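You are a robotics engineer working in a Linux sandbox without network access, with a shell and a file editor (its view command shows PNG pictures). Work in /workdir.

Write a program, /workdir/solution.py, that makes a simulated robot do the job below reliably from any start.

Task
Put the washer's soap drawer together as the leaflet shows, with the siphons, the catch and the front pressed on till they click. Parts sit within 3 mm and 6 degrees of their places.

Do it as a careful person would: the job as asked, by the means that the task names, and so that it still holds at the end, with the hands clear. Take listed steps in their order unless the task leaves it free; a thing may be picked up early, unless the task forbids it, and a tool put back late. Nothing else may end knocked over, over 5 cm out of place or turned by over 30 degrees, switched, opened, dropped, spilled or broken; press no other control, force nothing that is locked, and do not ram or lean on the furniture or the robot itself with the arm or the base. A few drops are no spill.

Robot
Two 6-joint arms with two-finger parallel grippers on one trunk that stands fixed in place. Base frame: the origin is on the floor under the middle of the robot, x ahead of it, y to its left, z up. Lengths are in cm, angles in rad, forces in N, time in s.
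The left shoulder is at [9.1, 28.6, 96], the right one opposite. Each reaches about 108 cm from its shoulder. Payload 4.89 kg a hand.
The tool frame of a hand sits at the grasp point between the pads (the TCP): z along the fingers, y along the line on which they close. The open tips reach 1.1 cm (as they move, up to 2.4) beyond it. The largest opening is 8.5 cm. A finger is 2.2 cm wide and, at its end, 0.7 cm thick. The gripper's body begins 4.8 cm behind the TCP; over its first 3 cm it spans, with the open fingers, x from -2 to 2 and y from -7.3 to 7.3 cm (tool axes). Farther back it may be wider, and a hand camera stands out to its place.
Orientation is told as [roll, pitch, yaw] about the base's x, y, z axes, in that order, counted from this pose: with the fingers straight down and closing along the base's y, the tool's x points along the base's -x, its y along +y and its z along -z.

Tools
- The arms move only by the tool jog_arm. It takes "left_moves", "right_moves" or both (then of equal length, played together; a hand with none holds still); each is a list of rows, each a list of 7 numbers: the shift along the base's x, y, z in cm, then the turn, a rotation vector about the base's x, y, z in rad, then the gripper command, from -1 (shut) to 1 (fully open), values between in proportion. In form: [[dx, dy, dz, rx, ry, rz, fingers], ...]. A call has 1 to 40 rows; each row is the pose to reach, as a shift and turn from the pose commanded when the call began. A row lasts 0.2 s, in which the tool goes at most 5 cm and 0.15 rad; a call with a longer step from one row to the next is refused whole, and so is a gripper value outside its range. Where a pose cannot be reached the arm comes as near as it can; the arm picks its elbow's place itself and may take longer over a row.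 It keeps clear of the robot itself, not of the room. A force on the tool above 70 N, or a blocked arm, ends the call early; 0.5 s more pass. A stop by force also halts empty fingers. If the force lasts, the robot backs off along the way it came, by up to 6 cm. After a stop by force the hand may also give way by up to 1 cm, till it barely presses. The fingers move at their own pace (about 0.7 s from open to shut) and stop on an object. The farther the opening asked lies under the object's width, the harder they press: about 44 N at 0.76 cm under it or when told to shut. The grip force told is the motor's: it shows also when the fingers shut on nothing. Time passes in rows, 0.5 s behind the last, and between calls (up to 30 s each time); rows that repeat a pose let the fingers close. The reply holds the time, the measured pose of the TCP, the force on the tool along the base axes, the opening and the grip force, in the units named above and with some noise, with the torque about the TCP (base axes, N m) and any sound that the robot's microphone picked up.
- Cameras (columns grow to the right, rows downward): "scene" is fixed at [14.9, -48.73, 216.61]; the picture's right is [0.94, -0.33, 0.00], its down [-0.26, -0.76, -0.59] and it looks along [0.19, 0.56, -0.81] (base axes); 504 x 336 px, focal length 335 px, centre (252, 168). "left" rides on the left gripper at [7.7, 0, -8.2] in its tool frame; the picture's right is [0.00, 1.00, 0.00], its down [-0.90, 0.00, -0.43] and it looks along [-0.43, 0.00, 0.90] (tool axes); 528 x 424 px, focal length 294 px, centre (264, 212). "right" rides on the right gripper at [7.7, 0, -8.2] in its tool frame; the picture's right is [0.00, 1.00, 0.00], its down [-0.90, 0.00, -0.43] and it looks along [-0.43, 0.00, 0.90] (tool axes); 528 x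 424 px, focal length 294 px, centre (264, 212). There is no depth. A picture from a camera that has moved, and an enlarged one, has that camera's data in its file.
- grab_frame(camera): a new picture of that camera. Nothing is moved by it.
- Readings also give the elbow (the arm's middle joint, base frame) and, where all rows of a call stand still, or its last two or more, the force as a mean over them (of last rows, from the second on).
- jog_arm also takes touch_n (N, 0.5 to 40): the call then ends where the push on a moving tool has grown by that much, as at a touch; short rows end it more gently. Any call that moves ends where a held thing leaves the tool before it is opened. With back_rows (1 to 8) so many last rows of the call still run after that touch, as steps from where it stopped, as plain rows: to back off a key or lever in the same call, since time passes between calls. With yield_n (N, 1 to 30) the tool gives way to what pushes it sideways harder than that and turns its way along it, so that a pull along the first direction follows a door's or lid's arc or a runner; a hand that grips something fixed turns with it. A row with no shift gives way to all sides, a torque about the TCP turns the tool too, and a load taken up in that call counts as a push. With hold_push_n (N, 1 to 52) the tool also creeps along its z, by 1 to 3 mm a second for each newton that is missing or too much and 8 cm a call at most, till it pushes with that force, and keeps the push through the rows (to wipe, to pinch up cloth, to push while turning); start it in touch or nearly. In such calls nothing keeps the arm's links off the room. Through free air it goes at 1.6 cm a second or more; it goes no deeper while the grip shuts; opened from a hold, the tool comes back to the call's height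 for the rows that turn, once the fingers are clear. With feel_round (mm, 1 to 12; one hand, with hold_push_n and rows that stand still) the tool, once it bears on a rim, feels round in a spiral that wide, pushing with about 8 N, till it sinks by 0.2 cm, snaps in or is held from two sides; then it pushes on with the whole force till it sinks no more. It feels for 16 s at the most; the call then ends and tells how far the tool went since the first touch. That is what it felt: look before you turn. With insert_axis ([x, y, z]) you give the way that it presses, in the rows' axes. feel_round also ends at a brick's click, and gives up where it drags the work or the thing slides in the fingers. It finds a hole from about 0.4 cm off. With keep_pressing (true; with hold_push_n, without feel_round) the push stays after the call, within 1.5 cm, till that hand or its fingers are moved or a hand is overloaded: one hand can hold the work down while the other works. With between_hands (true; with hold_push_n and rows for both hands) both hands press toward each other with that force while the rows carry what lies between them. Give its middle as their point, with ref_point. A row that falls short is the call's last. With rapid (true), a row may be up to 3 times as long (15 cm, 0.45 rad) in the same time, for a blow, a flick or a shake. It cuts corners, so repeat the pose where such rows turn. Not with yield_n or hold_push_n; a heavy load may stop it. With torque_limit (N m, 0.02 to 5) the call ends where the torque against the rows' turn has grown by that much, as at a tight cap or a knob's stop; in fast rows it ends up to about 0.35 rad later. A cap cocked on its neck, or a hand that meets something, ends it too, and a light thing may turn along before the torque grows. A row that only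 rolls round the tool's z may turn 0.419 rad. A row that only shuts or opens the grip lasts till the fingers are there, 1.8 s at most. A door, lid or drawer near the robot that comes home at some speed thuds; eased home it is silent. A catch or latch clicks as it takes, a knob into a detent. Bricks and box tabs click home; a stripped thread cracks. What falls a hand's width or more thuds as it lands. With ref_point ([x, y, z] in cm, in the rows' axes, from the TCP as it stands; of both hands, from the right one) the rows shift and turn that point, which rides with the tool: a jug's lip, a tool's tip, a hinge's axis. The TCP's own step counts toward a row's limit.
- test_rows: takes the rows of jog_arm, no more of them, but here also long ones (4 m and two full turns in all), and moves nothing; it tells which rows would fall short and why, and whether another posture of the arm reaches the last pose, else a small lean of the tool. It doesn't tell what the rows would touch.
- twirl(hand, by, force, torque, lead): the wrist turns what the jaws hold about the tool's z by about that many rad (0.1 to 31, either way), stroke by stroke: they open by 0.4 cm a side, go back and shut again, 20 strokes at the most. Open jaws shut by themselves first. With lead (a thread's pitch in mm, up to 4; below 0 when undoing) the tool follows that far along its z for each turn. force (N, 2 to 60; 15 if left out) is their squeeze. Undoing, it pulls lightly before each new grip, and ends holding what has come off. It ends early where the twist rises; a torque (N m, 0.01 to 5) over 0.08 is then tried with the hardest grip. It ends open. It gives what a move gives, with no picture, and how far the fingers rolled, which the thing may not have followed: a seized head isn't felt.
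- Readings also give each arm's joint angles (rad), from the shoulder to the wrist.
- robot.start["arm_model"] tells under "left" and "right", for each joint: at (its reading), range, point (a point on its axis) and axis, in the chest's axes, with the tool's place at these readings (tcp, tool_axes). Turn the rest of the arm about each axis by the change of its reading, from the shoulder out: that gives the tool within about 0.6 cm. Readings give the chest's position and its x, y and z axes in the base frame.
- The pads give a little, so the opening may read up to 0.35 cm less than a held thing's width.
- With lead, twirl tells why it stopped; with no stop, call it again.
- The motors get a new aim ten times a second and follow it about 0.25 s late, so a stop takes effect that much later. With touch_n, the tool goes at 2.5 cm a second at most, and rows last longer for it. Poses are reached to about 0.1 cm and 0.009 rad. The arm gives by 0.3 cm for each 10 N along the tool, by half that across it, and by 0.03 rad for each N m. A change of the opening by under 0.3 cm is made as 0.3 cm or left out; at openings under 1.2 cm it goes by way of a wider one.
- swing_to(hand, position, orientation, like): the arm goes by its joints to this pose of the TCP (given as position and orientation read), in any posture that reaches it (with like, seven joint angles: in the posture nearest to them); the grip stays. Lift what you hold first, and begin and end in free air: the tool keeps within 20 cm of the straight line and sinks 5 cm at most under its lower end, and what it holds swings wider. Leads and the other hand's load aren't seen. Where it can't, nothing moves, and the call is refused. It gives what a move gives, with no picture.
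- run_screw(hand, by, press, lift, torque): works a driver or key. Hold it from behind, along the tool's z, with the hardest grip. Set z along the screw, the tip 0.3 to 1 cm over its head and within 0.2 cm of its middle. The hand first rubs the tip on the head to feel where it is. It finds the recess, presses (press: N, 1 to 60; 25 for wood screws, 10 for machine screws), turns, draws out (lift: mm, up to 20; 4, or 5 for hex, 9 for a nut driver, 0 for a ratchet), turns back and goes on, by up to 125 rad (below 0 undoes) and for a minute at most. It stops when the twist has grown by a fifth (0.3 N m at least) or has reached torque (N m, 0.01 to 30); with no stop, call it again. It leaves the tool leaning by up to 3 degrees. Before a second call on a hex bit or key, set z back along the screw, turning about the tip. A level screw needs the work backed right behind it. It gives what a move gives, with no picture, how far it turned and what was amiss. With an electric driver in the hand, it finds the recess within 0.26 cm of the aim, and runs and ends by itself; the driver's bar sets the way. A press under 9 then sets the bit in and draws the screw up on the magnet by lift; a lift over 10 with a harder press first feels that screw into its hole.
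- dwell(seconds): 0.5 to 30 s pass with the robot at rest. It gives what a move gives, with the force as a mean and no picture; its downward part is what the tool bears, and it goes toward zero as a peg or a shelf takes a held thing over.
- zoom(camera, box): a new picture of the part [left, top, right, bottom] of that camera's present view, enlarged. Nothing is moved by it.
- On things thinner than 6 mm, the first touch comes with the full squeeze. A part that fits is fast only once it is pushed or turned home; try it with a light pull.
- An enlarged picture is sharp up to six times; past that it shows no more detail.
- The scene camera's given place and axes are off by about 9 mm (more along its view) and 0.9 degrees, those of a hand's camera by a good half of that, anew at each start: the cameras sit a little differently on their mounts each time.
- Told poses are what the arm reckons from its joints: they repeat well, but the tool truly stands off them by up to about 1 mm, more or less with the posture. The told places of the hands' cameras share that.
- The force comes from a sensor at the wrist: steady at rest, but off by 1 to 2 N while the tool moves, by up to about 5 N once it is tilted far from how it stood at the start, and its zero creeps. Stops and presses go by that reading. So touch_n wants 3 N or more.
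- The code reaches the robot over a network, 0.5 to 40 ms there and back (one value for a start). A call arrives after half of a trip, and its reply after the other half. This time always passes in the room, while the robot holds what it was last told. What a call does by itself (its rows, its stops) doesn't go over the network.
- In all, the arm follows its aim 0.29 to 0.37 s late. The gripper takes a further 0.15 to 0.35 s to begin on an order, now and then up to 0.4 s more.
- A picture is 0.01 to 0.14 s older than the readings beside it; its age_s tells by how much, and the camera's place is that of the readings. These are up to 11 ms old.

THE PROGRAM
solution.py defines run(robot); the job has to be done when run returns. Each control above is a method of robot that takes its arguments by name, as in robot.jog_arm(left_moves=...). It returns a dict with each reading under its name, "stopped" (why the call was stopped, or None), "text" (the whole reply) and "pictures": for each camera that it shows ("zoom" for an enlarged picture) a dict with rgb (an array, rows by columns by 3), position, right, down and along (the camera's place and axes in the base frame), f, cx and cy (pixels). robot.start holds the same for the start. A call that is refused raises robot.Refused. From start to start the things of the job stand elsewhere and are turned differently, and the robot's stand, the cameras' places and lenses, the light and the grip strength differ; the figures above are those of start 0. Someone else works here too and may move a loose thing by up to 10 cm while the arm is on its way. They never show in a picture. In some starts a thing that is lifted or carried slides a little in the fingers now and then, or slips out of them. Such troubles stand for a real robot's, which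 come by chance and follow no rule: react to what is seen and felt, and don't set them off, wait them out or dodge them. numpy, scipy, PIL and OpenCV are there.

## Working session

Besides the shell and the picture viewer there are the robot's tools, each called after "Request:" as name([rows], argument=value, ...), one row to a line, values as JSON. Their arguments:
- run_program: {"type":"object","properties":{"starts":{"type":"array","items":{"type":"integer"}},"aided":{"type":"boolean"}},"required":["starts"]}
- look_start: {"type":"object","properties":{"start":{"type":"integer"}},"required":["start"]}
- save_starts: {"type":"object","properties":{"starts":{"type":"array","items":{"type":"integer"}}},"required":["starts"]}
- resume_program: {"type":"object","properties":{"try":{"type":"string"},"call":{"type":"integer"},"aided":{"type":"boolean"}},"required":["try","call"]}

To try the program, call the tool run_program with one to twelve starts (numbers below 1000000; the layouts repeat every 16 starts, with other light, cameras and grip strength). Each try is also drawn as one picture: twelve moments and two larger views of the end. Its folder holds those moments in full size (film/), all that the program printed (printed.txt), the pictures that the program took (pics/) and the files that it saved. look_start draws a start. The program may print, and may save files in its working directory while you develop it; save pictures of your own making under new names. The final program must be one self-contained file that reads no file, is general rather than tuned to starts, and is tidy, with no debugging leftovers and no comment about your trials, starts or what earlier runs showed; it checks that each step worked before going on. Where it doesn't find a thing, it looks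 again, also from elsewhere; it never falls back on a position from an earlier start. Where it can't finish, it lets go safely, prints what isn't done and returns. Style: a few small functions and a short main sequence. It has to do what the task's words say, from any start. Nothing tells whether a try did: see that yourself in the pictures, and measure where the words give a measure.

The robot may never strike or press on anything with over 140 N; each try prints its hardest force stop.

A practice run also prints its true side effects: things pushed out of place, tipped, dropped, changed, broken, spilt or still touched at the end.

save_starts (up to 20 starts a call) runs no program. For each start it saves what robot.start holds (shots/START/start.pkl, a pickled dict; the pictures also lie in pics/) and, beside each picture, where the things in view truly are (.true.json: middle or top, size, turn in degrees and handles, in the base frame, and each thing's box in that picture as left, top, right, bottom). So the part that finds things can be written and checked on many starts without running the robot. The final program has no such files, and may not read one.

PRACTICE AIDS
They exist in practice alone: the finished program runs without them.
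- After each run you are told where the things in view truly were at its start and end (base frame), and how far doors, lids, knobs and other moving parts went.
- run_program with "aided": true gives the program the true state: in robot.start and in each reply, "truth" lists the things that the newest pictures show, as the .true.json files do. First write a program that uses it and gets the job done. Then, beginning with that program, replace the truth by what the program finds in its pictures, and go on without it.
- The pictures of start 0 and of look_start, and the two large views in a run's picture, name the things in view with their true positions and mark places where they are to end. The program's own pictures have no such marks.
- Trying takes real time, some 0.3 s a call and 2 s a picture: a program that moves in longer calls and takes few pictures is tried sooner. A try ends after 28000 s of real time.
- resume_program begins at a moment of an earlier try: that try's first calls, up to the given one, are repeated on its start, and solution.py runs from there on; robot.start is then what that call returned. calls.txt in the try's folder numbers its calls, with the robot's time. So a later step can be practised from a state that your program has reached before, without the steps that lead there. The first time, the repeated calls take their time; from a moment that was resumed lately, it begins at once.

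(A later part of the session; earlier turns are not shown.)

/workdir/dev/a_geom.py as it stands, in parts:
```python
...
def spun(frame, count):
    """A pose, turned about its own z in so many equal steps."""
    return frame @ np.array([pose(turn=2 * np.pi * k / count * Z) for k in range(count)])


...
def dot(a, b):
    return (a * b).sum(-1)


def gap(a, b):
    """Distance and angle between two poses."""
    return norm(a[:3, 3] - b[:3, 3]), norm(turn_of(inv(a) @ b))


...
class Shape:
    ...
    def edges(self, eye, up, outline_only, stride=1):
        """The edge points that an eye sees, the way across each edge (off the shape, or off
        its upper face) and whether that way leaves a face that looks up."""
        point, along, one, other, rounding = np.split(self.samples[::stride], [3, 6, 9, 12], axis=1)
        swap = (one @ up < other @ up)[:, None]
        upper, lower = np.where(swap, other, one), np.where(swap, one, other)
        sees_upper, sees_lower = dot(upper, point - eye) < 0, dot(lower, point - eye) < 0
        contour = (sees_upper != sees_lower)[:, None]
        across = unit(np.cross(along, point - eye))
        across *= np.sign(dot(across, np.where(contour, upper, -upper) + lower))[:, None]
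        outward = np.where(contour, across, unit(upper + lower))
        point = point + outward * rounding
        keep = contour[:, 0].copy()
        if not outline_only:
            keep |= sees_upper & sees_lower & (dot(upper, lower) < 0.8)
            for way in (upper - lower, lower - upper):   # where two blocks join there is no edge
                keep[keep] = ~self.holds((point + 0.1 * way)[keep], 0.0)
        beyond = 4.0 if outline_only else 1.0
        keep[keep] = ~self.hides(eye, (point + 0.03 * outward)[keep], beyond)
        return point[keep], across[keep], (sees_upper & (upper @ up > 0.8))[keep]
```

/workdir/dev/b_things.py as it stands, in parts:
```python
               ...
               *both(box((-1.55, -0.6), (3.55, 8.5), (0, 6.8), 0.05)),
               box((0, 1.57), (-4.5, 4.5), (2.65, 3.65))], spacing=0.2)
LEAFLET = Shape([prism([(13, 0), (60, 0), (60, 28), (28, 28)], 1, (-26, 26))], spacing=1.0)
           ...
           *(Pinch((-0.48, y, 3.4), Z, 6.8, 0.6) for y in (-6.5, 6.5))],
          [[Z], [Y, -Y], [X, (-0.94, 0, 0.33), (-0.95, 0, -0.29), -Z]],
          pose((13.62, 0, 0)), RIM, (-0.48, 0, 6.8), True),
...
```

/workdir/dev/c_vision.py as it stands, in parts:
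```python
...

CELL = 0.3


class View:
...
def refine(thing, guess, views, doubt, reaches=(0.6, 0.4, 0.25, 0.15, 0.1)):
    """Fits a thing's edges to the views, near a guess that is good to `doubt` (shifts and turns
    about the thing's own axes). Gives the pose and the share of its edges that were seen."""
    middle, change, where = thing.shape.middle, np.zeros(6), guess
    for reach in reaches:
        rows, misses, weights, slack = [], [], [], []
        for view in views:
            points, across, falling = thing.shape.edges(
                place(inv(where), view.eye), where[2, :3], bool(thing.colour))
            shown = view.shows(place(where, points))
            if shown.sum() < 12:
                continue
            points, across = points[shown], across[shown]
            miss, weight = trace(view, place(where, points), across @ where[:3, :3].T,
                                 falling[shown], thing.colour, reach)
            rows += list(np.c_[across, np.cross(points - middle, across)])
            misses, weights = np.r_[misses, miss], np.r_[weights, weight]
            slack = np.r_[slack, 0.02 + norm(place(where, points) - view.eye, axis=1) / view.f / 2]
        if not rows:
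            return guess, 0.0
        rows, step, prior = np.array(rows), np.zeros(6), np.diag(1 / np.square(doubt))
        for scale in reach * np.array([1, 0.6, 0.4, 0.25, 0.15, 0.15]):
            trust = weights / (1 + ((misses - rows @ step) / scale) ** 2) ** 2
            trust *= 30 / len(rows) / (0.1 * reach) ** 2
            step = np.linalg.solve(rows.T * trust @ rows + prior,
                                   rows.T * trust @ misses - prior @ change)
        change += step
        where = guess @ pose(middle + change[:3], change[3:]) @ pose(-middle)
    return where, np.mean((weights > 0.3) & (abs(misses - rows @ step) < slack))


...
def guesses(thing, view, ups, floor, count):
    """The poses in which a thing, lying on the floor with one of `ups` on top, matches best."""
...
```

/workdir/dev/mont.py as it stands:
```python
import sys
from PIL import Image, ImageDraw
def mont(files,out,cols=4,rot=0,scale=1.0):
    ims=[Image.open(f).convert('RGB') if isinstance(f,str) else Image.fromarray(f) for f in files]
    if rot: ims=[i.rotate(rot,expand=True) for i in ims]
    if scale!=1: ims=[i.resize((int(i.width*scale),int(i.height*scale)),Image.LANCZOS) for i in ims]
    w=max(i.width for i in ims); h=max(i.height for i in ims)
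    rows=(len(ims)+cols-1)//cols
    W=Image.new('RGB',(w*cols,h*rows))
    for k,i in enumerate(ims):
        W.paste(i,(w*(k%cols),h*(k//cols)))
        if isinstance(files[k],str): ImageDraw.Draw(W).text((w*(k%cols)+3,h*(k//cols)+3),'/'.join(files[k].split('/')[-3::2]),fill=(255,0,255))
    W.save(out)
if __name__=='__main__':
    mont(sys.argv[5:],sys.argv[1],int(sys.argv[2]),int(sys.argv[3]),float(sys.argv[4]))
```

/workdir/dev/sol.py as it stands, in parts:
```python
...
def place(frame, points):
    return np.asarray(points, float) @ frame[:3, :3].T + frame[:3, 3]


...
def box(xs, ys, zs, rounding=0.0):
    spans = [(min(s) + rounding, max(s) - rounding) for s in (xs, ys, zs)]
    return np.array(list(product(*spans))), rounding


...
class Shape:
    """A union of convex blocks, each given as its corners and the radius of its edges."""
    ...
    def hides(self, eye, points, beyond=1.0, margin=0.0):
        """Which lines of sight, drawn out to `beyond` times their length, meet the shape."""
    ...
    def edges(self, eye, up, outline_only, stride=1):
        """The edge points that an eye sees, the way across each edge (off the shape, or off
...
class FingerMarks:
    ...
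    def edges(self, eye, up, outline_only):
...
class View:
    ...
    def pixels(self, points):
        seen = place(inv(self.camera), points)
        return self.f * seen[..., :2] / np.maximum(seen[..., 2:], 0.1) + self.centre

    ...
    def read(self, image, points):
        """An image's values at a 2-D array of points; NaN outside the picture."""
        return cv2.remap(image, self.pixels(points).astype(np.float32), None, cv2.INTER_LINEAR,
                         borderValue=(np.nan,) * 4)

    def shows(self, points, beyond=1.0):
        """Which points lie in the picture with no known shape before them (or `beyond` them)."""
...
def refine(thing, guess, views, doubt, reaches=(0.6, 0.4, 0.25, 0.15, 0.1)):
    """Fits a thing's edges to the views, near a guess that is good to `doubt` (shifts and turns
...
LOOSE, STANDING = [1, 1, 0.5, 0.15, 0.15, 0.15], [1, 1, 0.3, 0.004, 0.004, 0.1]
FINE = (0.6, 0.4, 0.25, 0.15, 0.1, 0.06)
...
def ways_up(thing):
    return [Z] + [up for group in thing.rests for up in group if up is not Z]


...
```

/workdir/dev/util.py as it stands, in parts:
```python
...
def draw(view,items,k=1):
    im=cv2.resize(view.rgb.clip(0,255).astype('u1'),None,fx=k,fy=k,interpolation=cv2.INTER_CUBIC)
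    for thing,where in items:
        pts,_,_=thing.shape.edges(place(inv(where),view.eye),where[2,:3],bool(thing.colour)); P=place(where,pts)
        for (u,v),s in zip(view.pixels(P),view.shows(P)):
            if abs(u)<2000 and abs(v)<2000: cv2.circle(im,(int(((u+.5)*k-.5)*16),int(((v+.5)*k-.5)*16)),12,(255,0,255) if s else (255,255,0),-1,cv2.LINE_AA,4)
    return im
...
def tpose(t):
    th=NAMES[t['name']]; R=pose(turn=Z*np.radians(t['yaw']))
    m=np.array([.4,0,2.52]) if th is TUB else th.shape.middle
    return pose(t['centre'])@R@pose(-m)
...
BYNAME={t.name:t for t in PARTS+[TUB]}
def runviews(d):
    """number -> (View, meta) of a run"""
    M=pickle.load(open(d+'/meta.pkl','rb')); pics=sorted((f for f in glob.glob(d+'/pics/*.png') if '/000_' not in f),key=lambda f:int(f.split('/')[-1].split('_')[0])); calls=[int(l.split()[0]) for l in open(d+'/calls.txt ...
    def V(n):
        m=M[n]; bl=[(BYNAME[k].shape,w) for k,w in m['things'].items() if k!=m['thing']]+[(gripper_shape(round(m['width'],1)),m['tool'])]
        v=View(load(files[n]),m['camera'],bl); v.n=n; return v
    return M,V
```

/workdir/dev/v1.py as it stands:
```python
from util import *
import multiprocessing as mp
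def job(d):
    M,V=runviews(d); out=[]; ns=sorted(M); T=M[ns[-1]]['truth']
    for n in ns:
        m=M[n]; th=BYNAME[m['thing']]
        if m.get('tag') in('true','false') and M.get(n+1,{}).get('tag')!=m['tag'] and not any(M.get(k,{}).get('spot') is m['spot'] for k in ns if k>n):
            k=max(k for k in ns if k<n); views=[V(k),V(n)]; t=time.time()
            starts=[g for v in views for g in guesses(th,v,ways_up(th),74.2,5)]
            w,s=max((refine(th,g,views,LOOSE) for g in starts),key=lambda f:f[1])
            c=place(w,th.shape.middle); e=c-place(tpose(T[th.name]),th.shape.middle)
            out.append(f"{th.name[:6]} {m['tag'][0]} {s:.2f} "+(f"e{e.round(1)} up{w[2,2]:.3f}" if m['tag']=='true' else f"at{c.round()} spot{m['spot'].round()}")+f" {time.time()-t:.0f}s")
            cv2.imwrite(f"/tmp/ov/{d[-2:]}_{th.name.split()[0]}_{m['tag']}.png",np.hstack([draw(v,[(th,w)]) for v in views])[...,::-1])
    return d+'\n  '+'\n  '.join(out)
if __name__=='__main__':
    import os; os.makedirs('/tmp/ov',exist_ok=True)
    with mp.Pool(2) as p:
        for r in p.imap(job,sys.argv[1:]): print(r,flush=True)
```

```bash
cd /workdir && python3 - <<'EOF'
import re
s=open('dev/util.py').read()
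s=s.replace("files={int(f.split('/')[-1][:3]):f for f in glob.glob(d+'/pics/*.png') if '/000_' not in f}",
"pics=sorted((f for f in glob.glob(d+'/pics/*.png') if '/000_' not in f),key=lambda f:int(f.split('/')[-1].split('_')[0])); calls=[int(l.split()[0]) for l in open(d+'/calls.txt') if 'zoom' in l or 'grab_frame' in l]; assert len(pics)==len(calls),(len(pics),len(calls)); files=dict(zip(calls,pics))")
open('dev/util.py','w').write(s)
EOF
cd dev && OMP_NUM_THREADS=1 python3 v1.py ../runs/017_* 2>&1 | tail -100
```

```text
../runs/017_start64
  tub t 0.79 e[ 0.  -0.1  0.1] up1.000 2s
  green  t 0.90 e[ 0.1 -0.   0. ] up1.000 0s
  blue s f 0.19 at[77. 78. 77.] spot[77. 71. 76.] 0s
  blue s t 0.91 e[0.1 0.  0.1] up1.000 0s
  teal b t 0.53 e[ 0.1 -0.  -0.1] up1.000 1s
  orange t 0.57 e[ 0.1 -0.1  0.8] up1.000 1s
  grille t 0.84 e[ 0.  -0.1 -0.4] up1.000 1s
  catch t 0.70 e[ 0.  -0.1 -0.5] up1.000 1s
  front f 0.57 at[ 96. -24.  78.] spot[ 84. -28.  83.] 5s
  front t 0.51 e[ 0.1 -0.2 -0.3] up1.000 4s
../runs/017_start65
  tub t 0.85 e[ 0. -0.  0.] up1.000 2s
  green  t 0.90 e[-0.1  0.1 -0.2] up1.000 0s
  blue s f 0.21 at[60. 63. 77.] spot[60. 56. 76.] 0s
  blue s t 0.96 e[-0.1  0.1 -0.1] up1.000 0s
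  teal b t 0.73 e[-0.1  0.1 -0.2] up1.000 1s
  orange t 0.69 e[-0.1  0.1 -0.3] up1.000 1s
  grille t 0.93 e[ 0.1  0.  -0.2] up1.000 1s
  catch t 0.99 e[ 0.1 -0.  -0.2] up1.000 1s
  front t 0.74 e[ 0.2  0.  -0.2] up1.000 4s
../runs/017_start66
  tub t 0.50 e[ 0.   0.3 -0.3] up1.000 2s
  green  t 0.76 e[ 0.1  0.3 -0.7] up1.000 0s
  blue s f 0.00 at[42. 50. 77.] spot[49. 57. 76.] 0s
  blue s t 0.82 e[ 0.1  0.3 -0.4] up1.000 0s
  teal b t 0.49 e[ 0.3  0.4 -0.6] up0.993 1s
  orange t 0.62 e[ 0.   0.2 -0.6] up1.000 1s
  grille t 0.71 e[ 0.  -0.2 -0. ] up1.000 1s
  catch t 0.68 e[-0.1 -0.1  0.2] up0.999 1s
  front t 0.75 e[-0.1 -0.   0.4] up1.000 4s
../runs/017_start67
  tub t 0.89 e[-0.  0.  0.] up1.000 2s
  green  t 0.95 e[-0.   0.1 -0. ] up1.000 0s
  blue s f 0.00 at[43. 48. 77.] spot[50. 54. 76.] 0s
  blue s t 0.92 e[-0.   0.1  0. ] up1.000 0s
  teal b t 0.72 e[ 0.   0.1 -0.1] up1.000 1s
  orange t 0.55 e[-0.  0. -0.] up1.000 1s
  grille t 0.57 e[-0.   0.1  0. ] up0.998 1s
  catch f 0.32 at[102.  23.  78.] spot[107.  27.  76.] 1s
  catch t 0.63 e[-0.1 -0.   0.2] up1.000 1s
  front t 0.56 e[ 1.   0.  -0.1] up1.000 4s
../runs/017_start68
  tub t 0.48 e[-0.2 -0.  -0.1] up1.000 2s
  green  t 0.54 e[-0.3  0.  -0.1] up1.000 0s
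  blue s f 0.22 at[59. 58. 77.] spot[61. 50. 76.] 0s
  blue s t 0.89 e[-0.3  0.1 -0.1] up1.000 0s
  teal b t 0.51 e[-0.2  0.1 -0.1] up1.000 1s
  orange t 0.66 e[-0.3  0.  -0.2] up1.000 1s
  grille t 0.93 e[ 0.1 -0.  -2.8] up-1.000 1s
  catch t 0.87 e[ 0.1 -0.  -0.5] up1.000 1s
  front f 0.61 at[ 74. -49.  77.] spot[ 62. -52.  83.] 5s
  front t 0.54 e[ 0.9 -0.2 -0.3] up-1.000 4s
../runs/017_start69
  tub t 0.55 e[-0.  -0.   0.3] up1.000 2s
  green  t 0.76 e[ 0.1 -0.1  0.2] up1.000 0s
  blue s f 0.02 at[57. 64. 77.] spot[59. 57. 76.] 0s
  blue s t 0.80 e[ 0.1 -0.2  0.3] up1.000 0s
  teal b t 0.54 e[ 0.1 -0.1  0.1] up1.000 1s
  orange t 0.46 e[ 0.1 -0.1  0.1] up0.999 1s
  grille t 0.60 e[-0.   0.1  0.2] up1.000 1s
  catch t 0.70 e[-0.1 -0.   0.1] up1.000 1s
  front f 0.70 at[ 90. -29.  78.] spot[ 80. -33.  82.] 4s
  front t 0.69 e[0.  0.1 0.1] up1.000 3s
../runs/017_start70
  tub t 0.85 e[ 0.  -0.   0.2] up1.000 2s
  green  t 0.89 e[-0.1  0.1  0.3] up1.000 0s
  blue s f 0.23 at[61. 74. 77.] spot[61. 67. 76.] 0s
  blue s t 0.99 e[-0.1  0.1  0.3] up1.000 0s
  teal b t 0.60 e[0.  0.1 0.2] up1.000 1s
  orange t 0.63 e[-0.   0.1  0.2] up1.000 1s
  grille t 0.90 e[ 0.1 -0.1 -2.4] up-1.000 1s
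  catch t 0.90 e[ 0.1 -0.1 -0.2] up1.000 1s
  front t 0.63 e[ 1.1 -0.2 -0.1] up1.000 4s
../runs/017_start71
  tub t 0.80 e[ 0.1 -0.   0.2] up1.000 2s
  green  t 0.80 e[-0.  -0.1  0.1] up1.000 0s
  blue s f 0.01 at[71. 62. 77.] spot[73. 56. 76.] 0s
  blue s t 0.91 e[ 0.  -0.   0.2] up1.000 0s
  teal b t 0.53 e[ 0. -0.  0.] up1.000 1s
  orange t 0.74 e[ 0.  -0.1 -0. ] up1.000 1s
  grille t 0.64 e[ 0.1 -0.  -0.1] up1.000 1s
  catch t 0.61 e[ 0.1  0.  -0. ] up1.000 1s
  front t 0.54 e[ 1.1  0.1 -0.2] up1.000 4s
```

```bash
cd /workdir && python3 dev/mont.py /tmp/m.png 2 0 0.75 /tmp/ov/{64,67,68,70,71,66}_front_true.png
```

```text
(no output)
```

View /tmp/m.png

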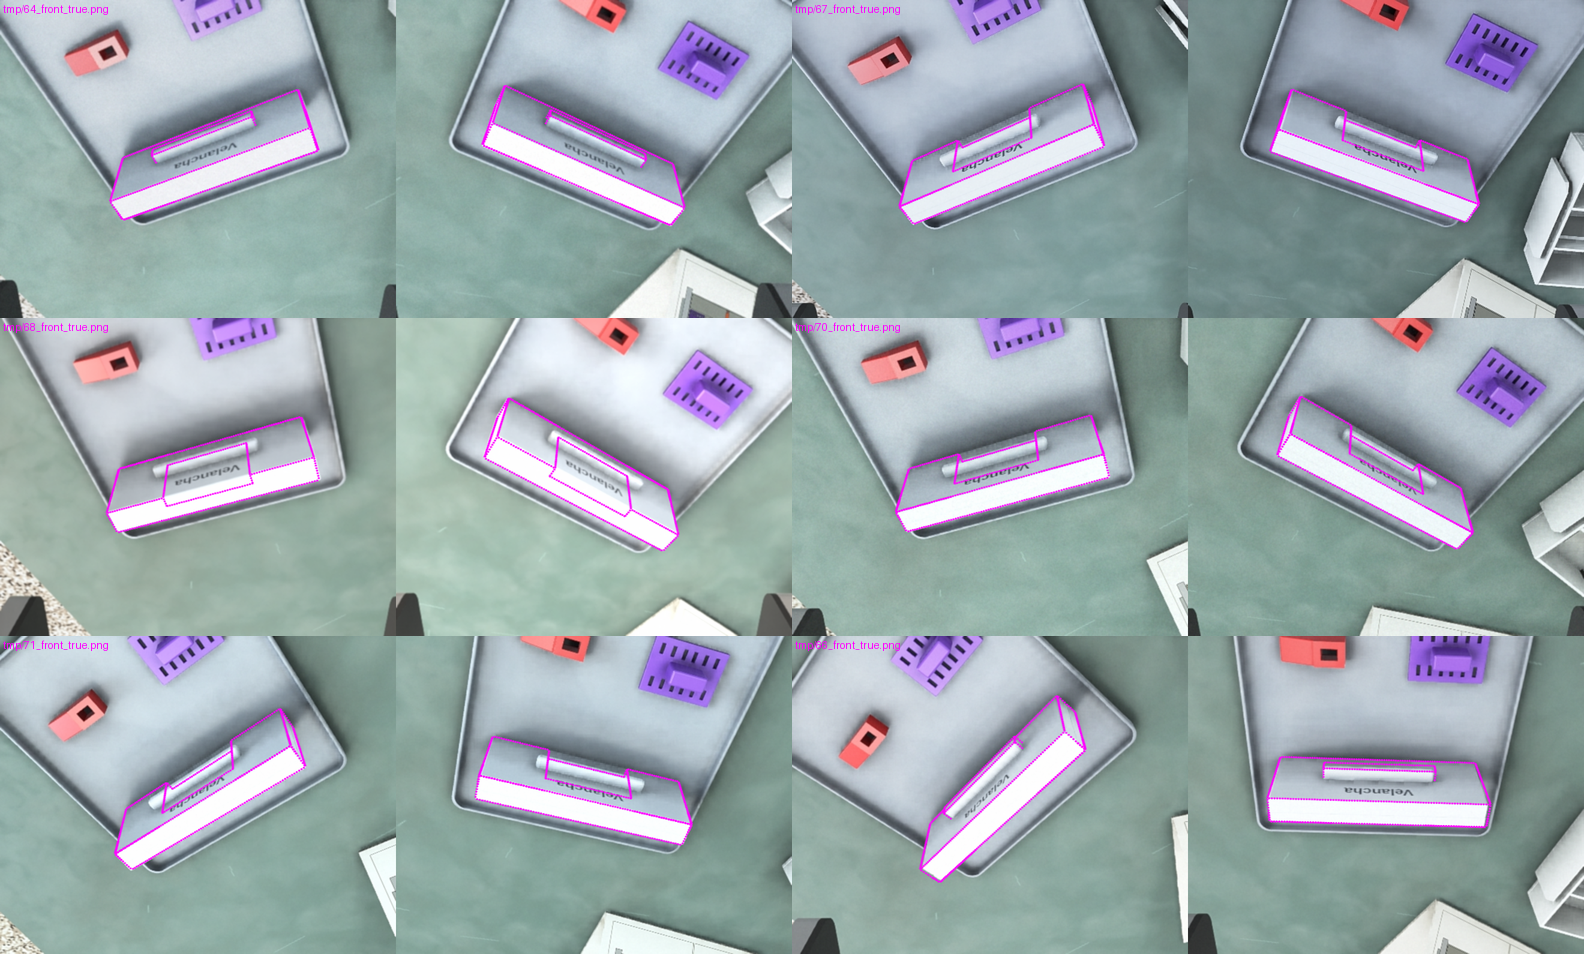

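```bash
cd /workdir/dev && cat > v2.py <<'EOF'
from util import *
ims=[]
for d in ('../runs/017_start66','../runs/017_start65','../runs/017_start69'):
    M,V=runviews(d); ns=[n for n in sorted(M) if M[n]['thing']=='front' and M[n].get('tag')=='true']; T=M[max(M)]['truth']; th=BYNAME['front']
    for n in ns:
        v=V(n); w,s=refine(th,tpose(T['front']),[v],[.3,.3,.3,.01,.01,.01]); c=v.pixels(place(w,[[1,0,3.15]]))[0].astype(int)
        im=draw(v,[],1); im=cv2.resize(im[max(c[1]-60,0):c[1]+60,c[0]-90:c[0]+90],None,fx=3,fy=3,interpolation=cv2.INTER_CUBIC); ims.append(im)
mont(ims,'/tmp/m.png',3)
EOF
python3 v2.py
```

```text
(no output)
```

View /tmp/m.png

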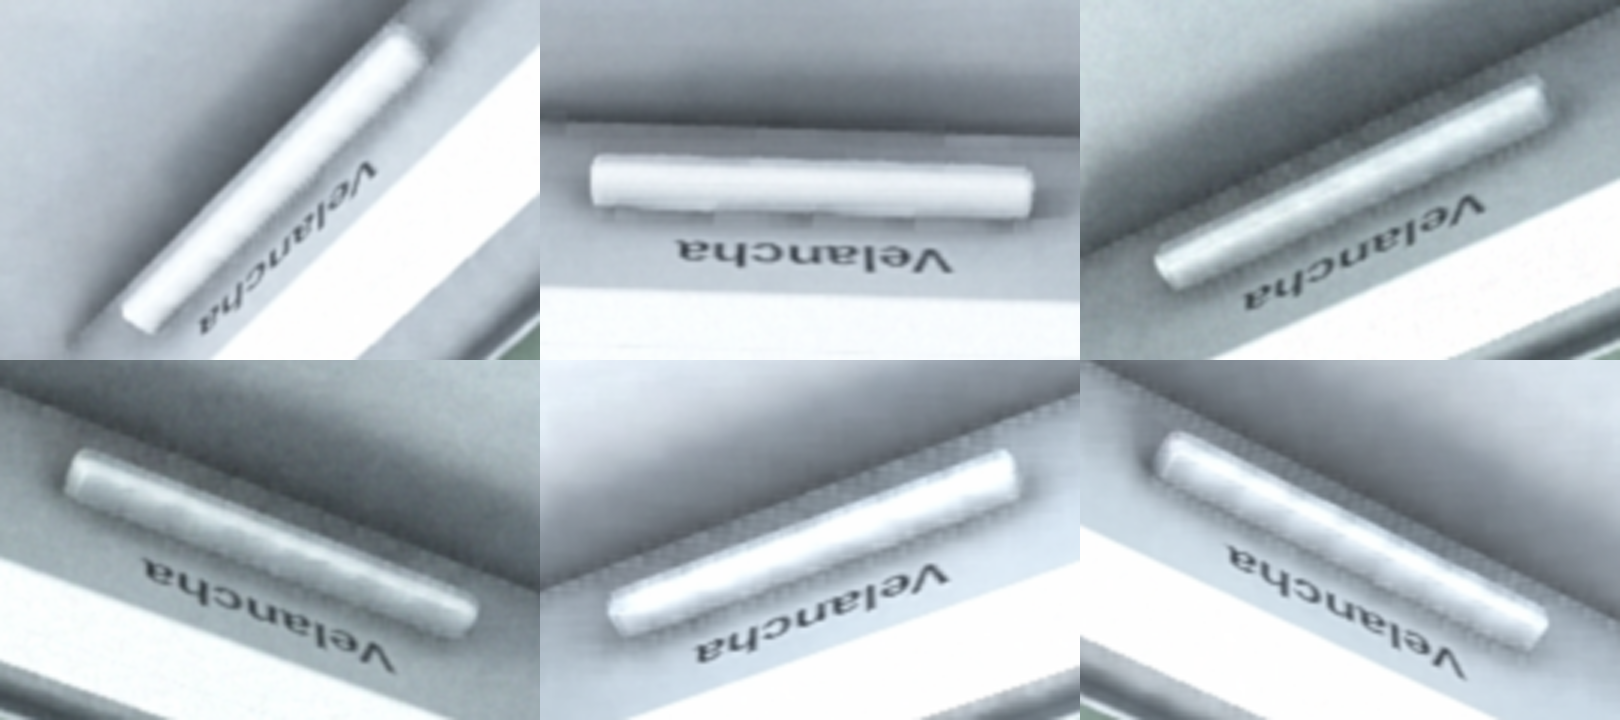

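```bash
cd /workdir/dev && cat > v3.py <<'EOF'
from util import *
# fit the handle's section: score = mean edge weight of the handle's own edges, body pose fixed
th=BYNAME['front']; data=[]
for d in sorted(glob.glob('../runs/017_*'))+sorted(glob.glob('../runs/016_*')):
    M,V=runviews(d); T=M[max(M)]['truth']
    for n in sorted(M):
        m=M[n]
        if m['thing']=='front' and m.get('tag')!='wide' and m.get('tag')!='false':
            v=V(n)
            if v.f<400: continue
            g=m['things']['front'] if 'front' in m['things'] else tpose(m['truth']['front'])
            w,s=refine(th,g,[v],[.3,.3,.3,.01,.01,.01],FINE)
            if s>.55: data.append((v,w))
print(len(data))
def score(x1,z0,z1,y,r):
    sh=Shape([box((0,x1),(-y,y),(z0,z1),r)],.2); tot=[]
    for v,w in data:
        p,a,f=sh.edges(place(inv(w),v.eye),w[2,:3],True); k=(p[:,0]>.65); p,a=p[k],a[k]
        body=Shape([box((-1.55,.6),(-8.5,8.5),(0,6.8))]) if 0 else B
        k=~body.hides(place(inv(w),v.eye),p)&v.shows(place(w,p)); p,a=p[k],a[k]
        if len(p)<10: continue
        P=place(w,p); A=a@w[:3,:3].T; st=(norm(P-v.eye,axis=1)/v.f)[:,None]
        g=v.read(v.rgb,np.stack([P-A*st,P+A*st],1)).mean(2); tot.append(np.nanmean(np.sqrt(abs(g[:,0]-g[:,1]))))
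    return np.mean(tot)
B=Shape([box((-1.55,.6),(-8.5,8.5),(0,6.8))],1)
res=[(score(x1,z0,z1,4.5,r),x1,z0,z1,r) for x1 in(1.45,1.55,1.65) for z0 in(2.5,2.65,2.8) for z1 in(3.5,3.65,3.8) for r in(0,.2,.34)]
for r in sorted(res)[::-1][:8]: print(np.round(r,2))
print([ (y,round(score(*sorted(res)[-1][1:4],y,sorted(res)[-1][4]),2)) for y in(4.3,4.4,4.5,4.6)])
EOF
OMP_NUM_THREADS=1 python3 v3.py
```

```text
31
[6.67 1.55 2.8  3.8  0.34]
[6.45 1.55 2.8  3.65 0.34]
[6.22 1.55 2.8  3.5  0.34]
[5.95 1.55 2.8  3.8  0.2 ]
[5.8  1.55 2.8  3.65 0.2 ]
[5.78 1.45 2.8  3.8  0.2 ]
[5.72 1.45 2.8  3.65 0.2 ]
[5.7  1.45 2.65 3.8  0.34]
[(4.3, np.float32(6.38)), (4.4, np.float32(6.52)), (4.5, np.float32(6.67)), (4.6, np.float32(6.41))]
```

```bash
cd /workdir/dev && sed -i 's/for x1 in(1.45,1.55,1.65) for z0 in(2.5,2.65,2.8) for z1 in(3.5,3.65,3.8) for r in(0,.2,.34)/for x1 in(1.5,1.55,1.6,1.65) for z0 in(2.7,2.8,2.9) for z1 in(3.7,3.8,3.9,4.0) for r in(.3,.39,.47) if z1-z0>2*r+.01/' v3.py && OMP_NUM_THREADS=1 python3 v3.py
```

```text
31
[7.06 1.6  2.9  3.9  0.47]
[7.03 1.6  2.9  3.8  0.39]
[7.02 1.6  2.9  4.   0.47]
[7.01 1.6  2.9  3.9  0.39]
[6.97 1.6  2.9  3.7  0.39]
[6.96 1.6  2.8  3.9  0.47]
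[6.93 1.6  2.8  3.8  0.47]
[6.92 1.55 2.8  4.   0.39]
[(4.3, np.float32(6.8)), (4.4, np.float32(6.9)), (4.5, np.float32(7.06)), (4.6, np.float32(6.9))]
```

```bash
cd /workdir/dev && python3 - <<'EOF'
s=open('b_things.py').read()
s=s.replace("box((0, 1.57), (-4.5, 4.5), (2.65, 3.65))]","box((0, 1.6), (-4.5, 4.5), (2.9, 3.9), 0.42)]")
s=s.replace("[X, (-0.94, 0, 0.33), (-0.95, 0, -0.29), -Z]","[X, (-1, 0, 0.3), (-1, 0, -0.3), -Z]")
open('b_things.py','w').write(s)
s=open('a_geom.py').read()
s=s.replace("keep |= sees_upper & sees_lower & (dot(upper, lower) < 0.8)","keep |= sees_upper & sees_lower & (dot(upper, lower) < 0.8) & (rounding[:, 0] < 0.3)")
open('a_geom.py','w').write(s)
s=open('c_vision.py').read()
s=s.replace('''    about the thing's own axes). Gives the pose and the share of its edges that were seen."""''','''    about the thing's own axes). Gives the pose, the share of its edge points that were seen
    and how many there were."""''')
s=s.replace("return guess, 0.0\n","return Fit(guess, 0.0, 0)\n")
s=s.replace("return where, np.mean((weights > 0.3) & (abs(misses - rows @ step) < slack))","return Fit(where, np.mean((weights > 0.3) & (abs(misses - rows @ step) < slack)), len(rows))")
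s=s.replace("CELL = 0.3\n","CELL = 0.3\nFit = namedtuple(\"Fit\", \"pose support count\")\n")
open('c_vision.py','w').write(s)
EOF
cat > v1.py <<'EOF'
from util import *
import multiprocessing as mp
def pairs(d):
    M,V=runviews(d); ns=sorted(M); T=M[ns[-1]]['truth']
    for k,n in zip(ns,ns[1:]):
        m=M[n]
        if m.get('tag') in('true','false') and M[k].get('spot') is m['spot']: yield BYNAME[m['thing']],m,[V(k),V(n)],tpose(T[m['thing']])
def job(d):
    out=[]
    for th,m,views,tp in pairs(d):
        if ONLY and th.name not in ONLY: continue
        starts=[g for v in views for g in guesses(th,v,ways_up(th),74.2,5)]; R=[]
        for g in starts:
            w=refine(th,g,views,LOOSE).pose
            low=place(w,th.shape.corners)[:,2].min()-74
            if low<-1: continue
            f=[refine(th,w,[v],[.3]*3+[.01]*3,(.25,.15,.1)) for v in views]
            ok=any(gap(w,t)[0]<1.2 and gap(w,t)[1]<.2 for t in spun(tp,th.spins))
            R.append((sum((x.support-.5)*x.count for x in f),np.mean([x.support for x in f]),ok,low))
        good=max([r for r in R if r[2]],default=(0,0,0,0)); bad=max([r for r in R if not r[2]],default=(0,0,0,0))
        out.append(f"{th.name[:3]}{m['tag'][0]} {good[0]:.0f}/{good[1]*100:.0f} vs {bad[0]:.0f}/{bad[1]*100:.0f}")
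    return d[-2:]+' '+' | '.join(out)
ONLY=[]
if __name__=='__main__':
    with mp.Pool(2) as p:
        for r in p.imap(job,sys.argv[1:]): print(r,flush=True)
EOF
OMP_NUM_THREADS=1 python3 v1.py ../runs/017_* 2>&1 | tail -30
```

```text
64 tubt 1140/91 vs 785/78 | gret 118/98 vs 0/0 | bluf 0/0 vs 0/0 | blut 98/98 vs 0/0 | teat 27/59 vs -100/17 | orat 38/62 vs -98/18 | grit 152/93 vs 35/60 | catt 129/100 vs 38/65 | frof 181/70 vs 113/61 | frot 350/89 vs 242/73
65 tubt 1024/88 vs 628/73 | gret 116/97 vs 0/0 | bluf 0/0 vs 0/0 | blut 89/94 vs 0/0 | teat 82/78 vs -86/23 | orat 71/74 vs -92/22 | grit 174/99 vs 20/56 | catt 127/99 vs 45/67 | frot 354/90 vs 270/75
66 tubt 672/75 vs 308/62 | gret 105/92 vs 0/0 | bluf 0/0 vs 0/0 | blut 92/95 vs 0/0 | teat 29/59 vs -102/18 | orat 96/80 vs -64/30 | grit 175/100 vs 0/50 | catt 124/98 vs 55/72 | frot 366/90 vs 252/74
67 tubt 1094/89 vs 700/75 | gret 111/95 vs 0/0 | bluf 0/0 vs 0/0 | blut 92/96 vs 0/0 | teat 86/79 vs -46/35 | orat 21/58 vs -98/18 | grit 155/94 vs 20/56 | catf 0/0 vs 0/0 | catt 126/99 vs 21/58 | frot 357/90 vs 294/77
68 tubt 386/64 vs 68/53 | gret 61/75 vs 0/0 | bluf 0/0 vs 0/0 | blut 94/96 vs 0/0 | teat 16/55 vs -96/20 | orat 76/75 vs -76/26 | grit 171/99 vs 0/0 | catt 124/98 vs 38/65 | frof 306/84 vs 172/66 | frot 207/74 vs 147/68
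69 tubt 1152/91 vs 781/78 | gret 120/98 vs 0/0 | bluf 0/0 vs 0/0 | blut 96/96 vs 0/0 | teat 30/60 vs -92/20 | orat 32/60 vs -76/27 | grit 151/93 vs 0/0 | catt 126/99 vs 46/68 | frof 304/83 vs 284/78 | frot 211/75 vs 152/65
70 tubt 1110/89 vs 781/78 | gret 120/99 vs 0/0 | bluf 0/0 vs 0/0 | blut 100/99 vs 0/0 | teat 48/66 vs -86/24 | orat 42/64 vs -145/5 | grit 172/99 vs 49/64 | catt 126/98 vs 47/68 | frot 399/95 vs 310/80
71 tubt 1026/88 vs 596/72 | gret 92/87 vs 0/0 | bluf 0/0 vs 0/0 | blut 92/95 vs 0/0 | teat 36/62 vs -102/18 | orat 87/78 vs -57/32 | grit 175/100 vs 0/0 | catt 128/100 vs 46/68 | frot 381/95 vs 321/81
```

```bash
cd /workdir && python3 dev/mont.py /tmp/m.png 1 0 1 /tmp/ov/68_tub_true.png /tmp/ov/68_green_true.png
```

```text
(no output)
```

View /tmp/m.png

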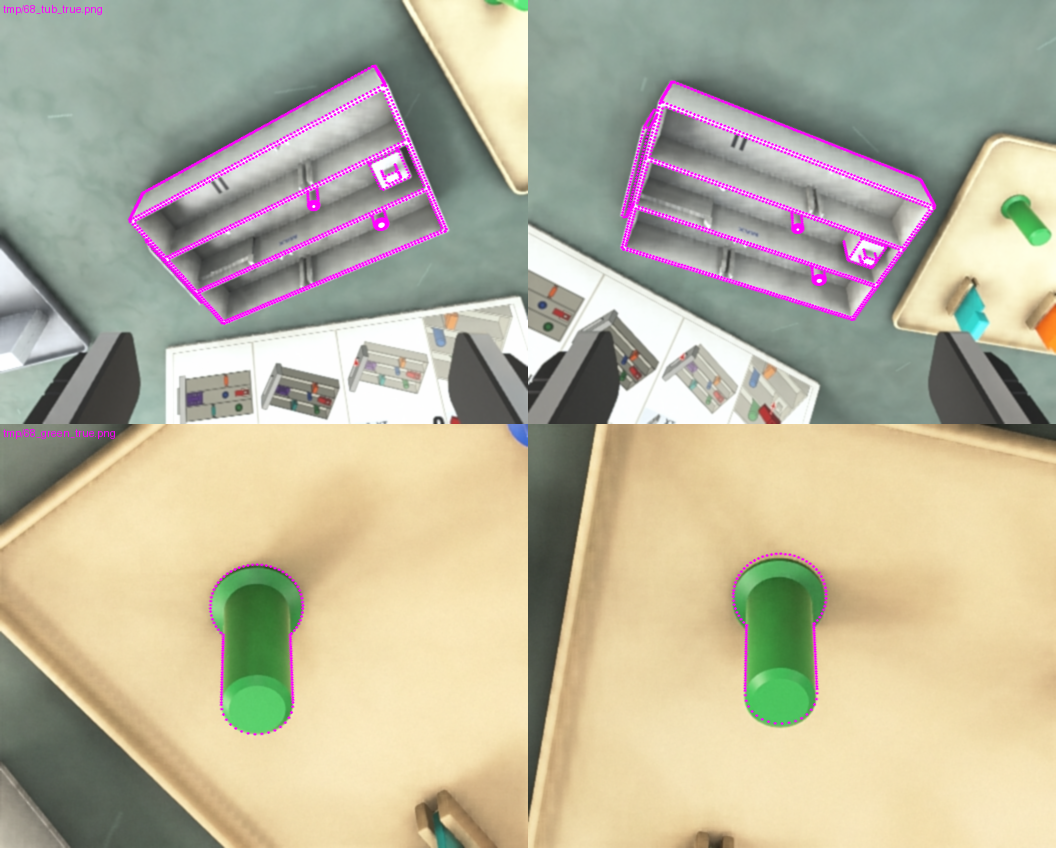

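```bash
cd /workdir && python3 dev/mont.py /tmp/m.png 4 0 0.7 $(ls runs/016_*/ov/*{baffle,gate}_ck.jpg) runs/016_start50/ov/*siphon_ck.jpg; grep -h "check teal\|check orange" runs/016_*/log.txt
```

```text
[203   290] check teal baffle 0.91 [-0.09 -0.05 -0.04] [-0.49  0.22 -0.25]
[239   346] check orange gate 0.53 [ 0.22  0.04 -0.01] [-0.12 -3.96  0.03]
[211   285] check teal baffle 0.54 [-0.04  0.03 -0.04] [-0.14  0.   -0.02]
[248   340] check orange gate 0.49 [-0.07  0.05 -0.01] [-0.04 -0.17  0.01]
[229   299] check teal baffle 0.96 [-0.02 -0.11 -0.06] [-0.46 -0.6   0.13]
[266   351] check orange gate 0.32 [-0.29  0.01 -0.02] [-0.2  -0.09 -0.31]
```

View /tmp/m.png

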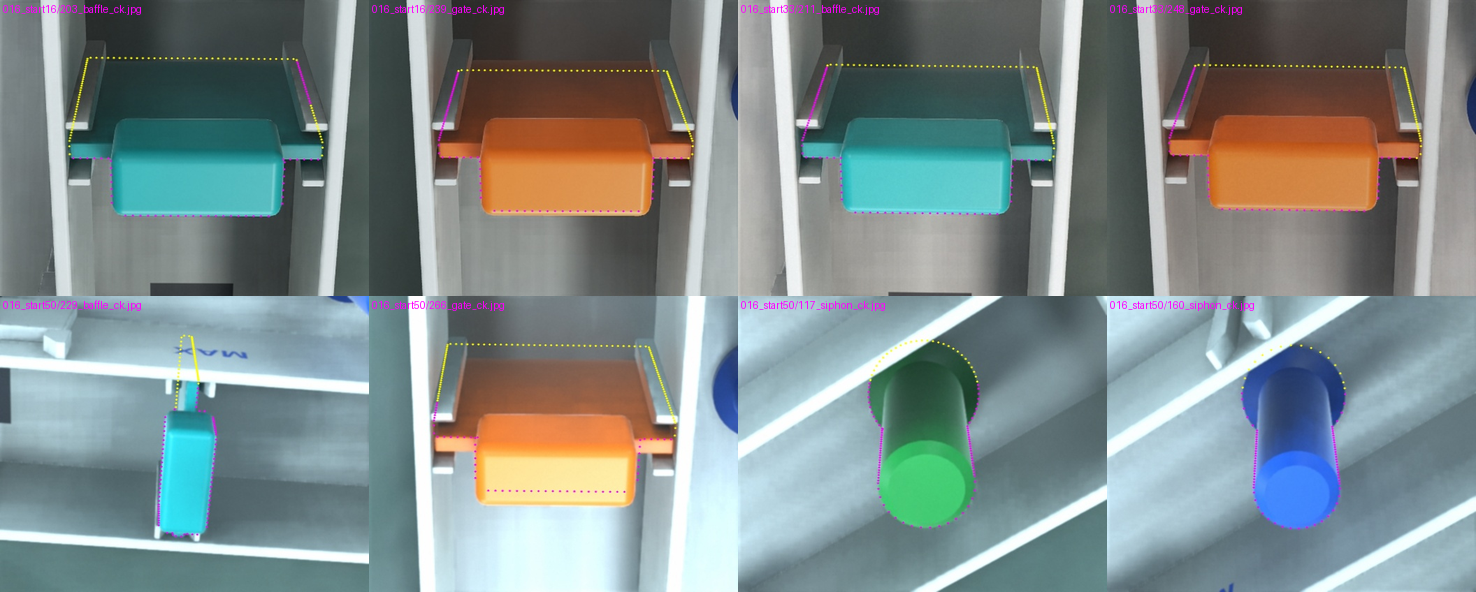

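```bash
cd /workdir && awk -F'[][]' '$2+0>=327 && $2+0<=392' runs/016_start33/log.txt | cut -c1-210 | awk 'NR<=8 || NR>52' | head -30; echo; awk -F'[][]' '$2+0>=403 && $2+0<=412' runs/016_start33/log.txt | cut -c1-200
```

```text
[327   444]     jog r 2 [74.2   3.33 87.22] [0.004, 0.0, 1.691] F [-0.4, 0.2, -0.5] w 8.52   
[328   444]   track tub 0.98 0.97 single-joint [-0.   -0.   -0.01] [75.45 -6.64 76.65] yaw -83.6 up [ 0. -0.  1.] ERR [0.05 0.06 0.15] truth yaw -83.0 tilt 0
[329   444] check catch 0.94 [-0.01 -0.01 -0.02] [-0.94  0.63  0.55]
[329   444] advance front
[330   444]   test_rows right hand would fall short: row 5, 6 (row 5: joint 6 at its end (1 is at the shoulder); short by 3.0 cm and 1.815 rad; another po
[331   444]   test_rows right hand would fall short: row 5, 6 (row 5: joint 6 at its end (1 is at the shoulder); short by 3.0 cm and 1.815 rad; another po
[332   444]   test_rows right hand would fall short: row 5, 6 (row 5: joint 6 at its end (1 is at the shoulder); short by 2.8 cm and 1.763 rad; another po
[333   444]   test_rows right hand would fall short: row 5, 6 (row 5: joint 6 at its end (1 is at the shoulder); short by 3.0 cm and 1.833 rad; another po
[378   444]   test_rows right hand would fall short: row 5, 6 (row 5: joint 6 at its end (1 is at the shoulder); short by 3.0 cm and 1.833 rad; another po
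[379   444]   test_rows right hand would fall short: row 5, 6 (row 5: joint 6 at its end (1 is at the shoulder); short by 2.8 cm and 1.71 rad; another pos
[380   444]   test_rows right hand would fall short: row 5, 6 (row 5: joint 6 at its end (1 is at the shoulder); short by 3.0 cm and 1.833 rad; another po
[381   444]   test_rows right hand would fall short: row 5, 6 (row 5: joint 6 at its end (1 is at the shoulder); short by 2.7 cm and 1.693 rad; another po
[382   444]   test_rows right hand would fall short: row 5, 6 (row 5: joint 6 at its end (1 is at the shoulder); short by 3.5 cm and 1.868 rad; another po
[383   444]   test_rows right hand would fall short: row 5, 6 (row 5: joint 6 at its end (1 is at the shoulder); short by 3.7 cm and 1.937 rad; another po
[384   444]   test_rows right hand would fall short: row 5, 6 (row 5: joint 6 at its end (1 is at the shoulder); short by 3.6 cm and 1.92 rad; another pos
[385   444]   test_rows right hand would fall short: row 5, 6 (row 5: joint 6 at its end (1 is at the shoulder); short by 3.0 cm and 1.833 rad; another po
[386   444]   test_rows right hand would fall short: row 5, 6 (row 5: joint 6 at its end (1 is at the shoulder); short by 2.8 cm and 1.71 rad; another pos
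[387   444]   test_rows right hand would fall short: row 5, 6 (row 5: joint 6 at its end (1 is at the shoulder); short by 3.0 cm and 1.833 rad; another po
[388   444]   test_rows right hand would fall short: row 5, 6 (row 5: joint 6 at its end (1 is at the shoulder); short by 2.6 cm and 1.693 rad; another po
[389   444]   test_rows right hand would fall short: row 5, 6 (row 5: joint 6 at its end (1 is at the shoulder); short by 2.3 cm and 1.623 rad; another po
[390   444]   test_rows right hand would fall short: row 5, 6 (row 5: joint 6 at its end (1 is at the shoulder); short by 2.5 cm and 1.745 rad; another po
[391   444]   test_rows right hand would fall short: row 5, 6 (row 5: joint 6 at its end (1 is at the shoulder); short by 2.3 cm and 1.606 rad; another po
[392   444]   test_rows right hand would fall short: row 5, 6 (row 5: joint 6 at its end (1 is at the shoulder); short by 3.5 cm and 1.798 rad; another po

[403   460]   track front 0.92 0.92 single-joint [-0.01  0.01  0.02] [ 78.67 -40.61  77.71] yaw -177.9 up [ 0.01 -0.01  1.  ] ERR [-0.13  0.09 -0.09] truth yaw -178.0 tilt 0
[404   463]     jog r 12 [ 79.27 -39.85  81.95] [-0.011, 0.012, -1.538] F [-0.6, 1.0, -0.1] w 4.72 {'touch_n': 5}  
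[405   463]   track front 0.92 0.91 single-joint [-0.01  0.   -0.  ] [ 78.67 -40.62  77.66] yaw -177.9 up [ 0.01 -0.01  1.  ] ERR [-0.13  0.08 -0.14] truth yaw -178.0 tilt 0
[406   465]     jog r 2 [ 79.27 -39.81  81.84] [-0.014, 0.004, -1.538] F [0.1, 0.2, 0.2] w 4.72   
[407   466]     jog r 2 [ 79.27 -39.81  81.84] [-0.014, 0.004, -1.538] F [0.1, 0.2, 0.1] w 4.72   
[408   467]     jog r 2 [ 79.14 -39.91  81.96] [-0.014, 0.004, -1.538] F [-0.9, -0.3, -0.4] w 4.72   
[409   468]     jog r 2 [ 79.17 -39.8   81.84] [-0.014, 0.004, -1.538] F [0.2, 0.5, -0.8] w 4.72   
[410   470]     jog r 2 [ 79.16 -39.8   81.83] [-0.014, 0.004, -1.538] F [0.5, 0.3, -0.6] w 2.16   
[410   470] set_down
[411   471]     jog r 6 [ 79.16 -39.76  88.6 ] [-0.012, 0.003, -1.538] F [-1.1, 1.0, -1.3] w 0.0  stopped in row 5 (right hand): the held thing left the tool; 
[411   471] TROUBLE in set_down the front slipped out of the fingers
[411   471] empty_hands
[412   473]     jog r 6 [ 79.22 -39.8   92.63] [-0.014, 0.003, -1.538] F [-1.0, 1.2, -1.2] w 0.0   
[412   473] find tub
```

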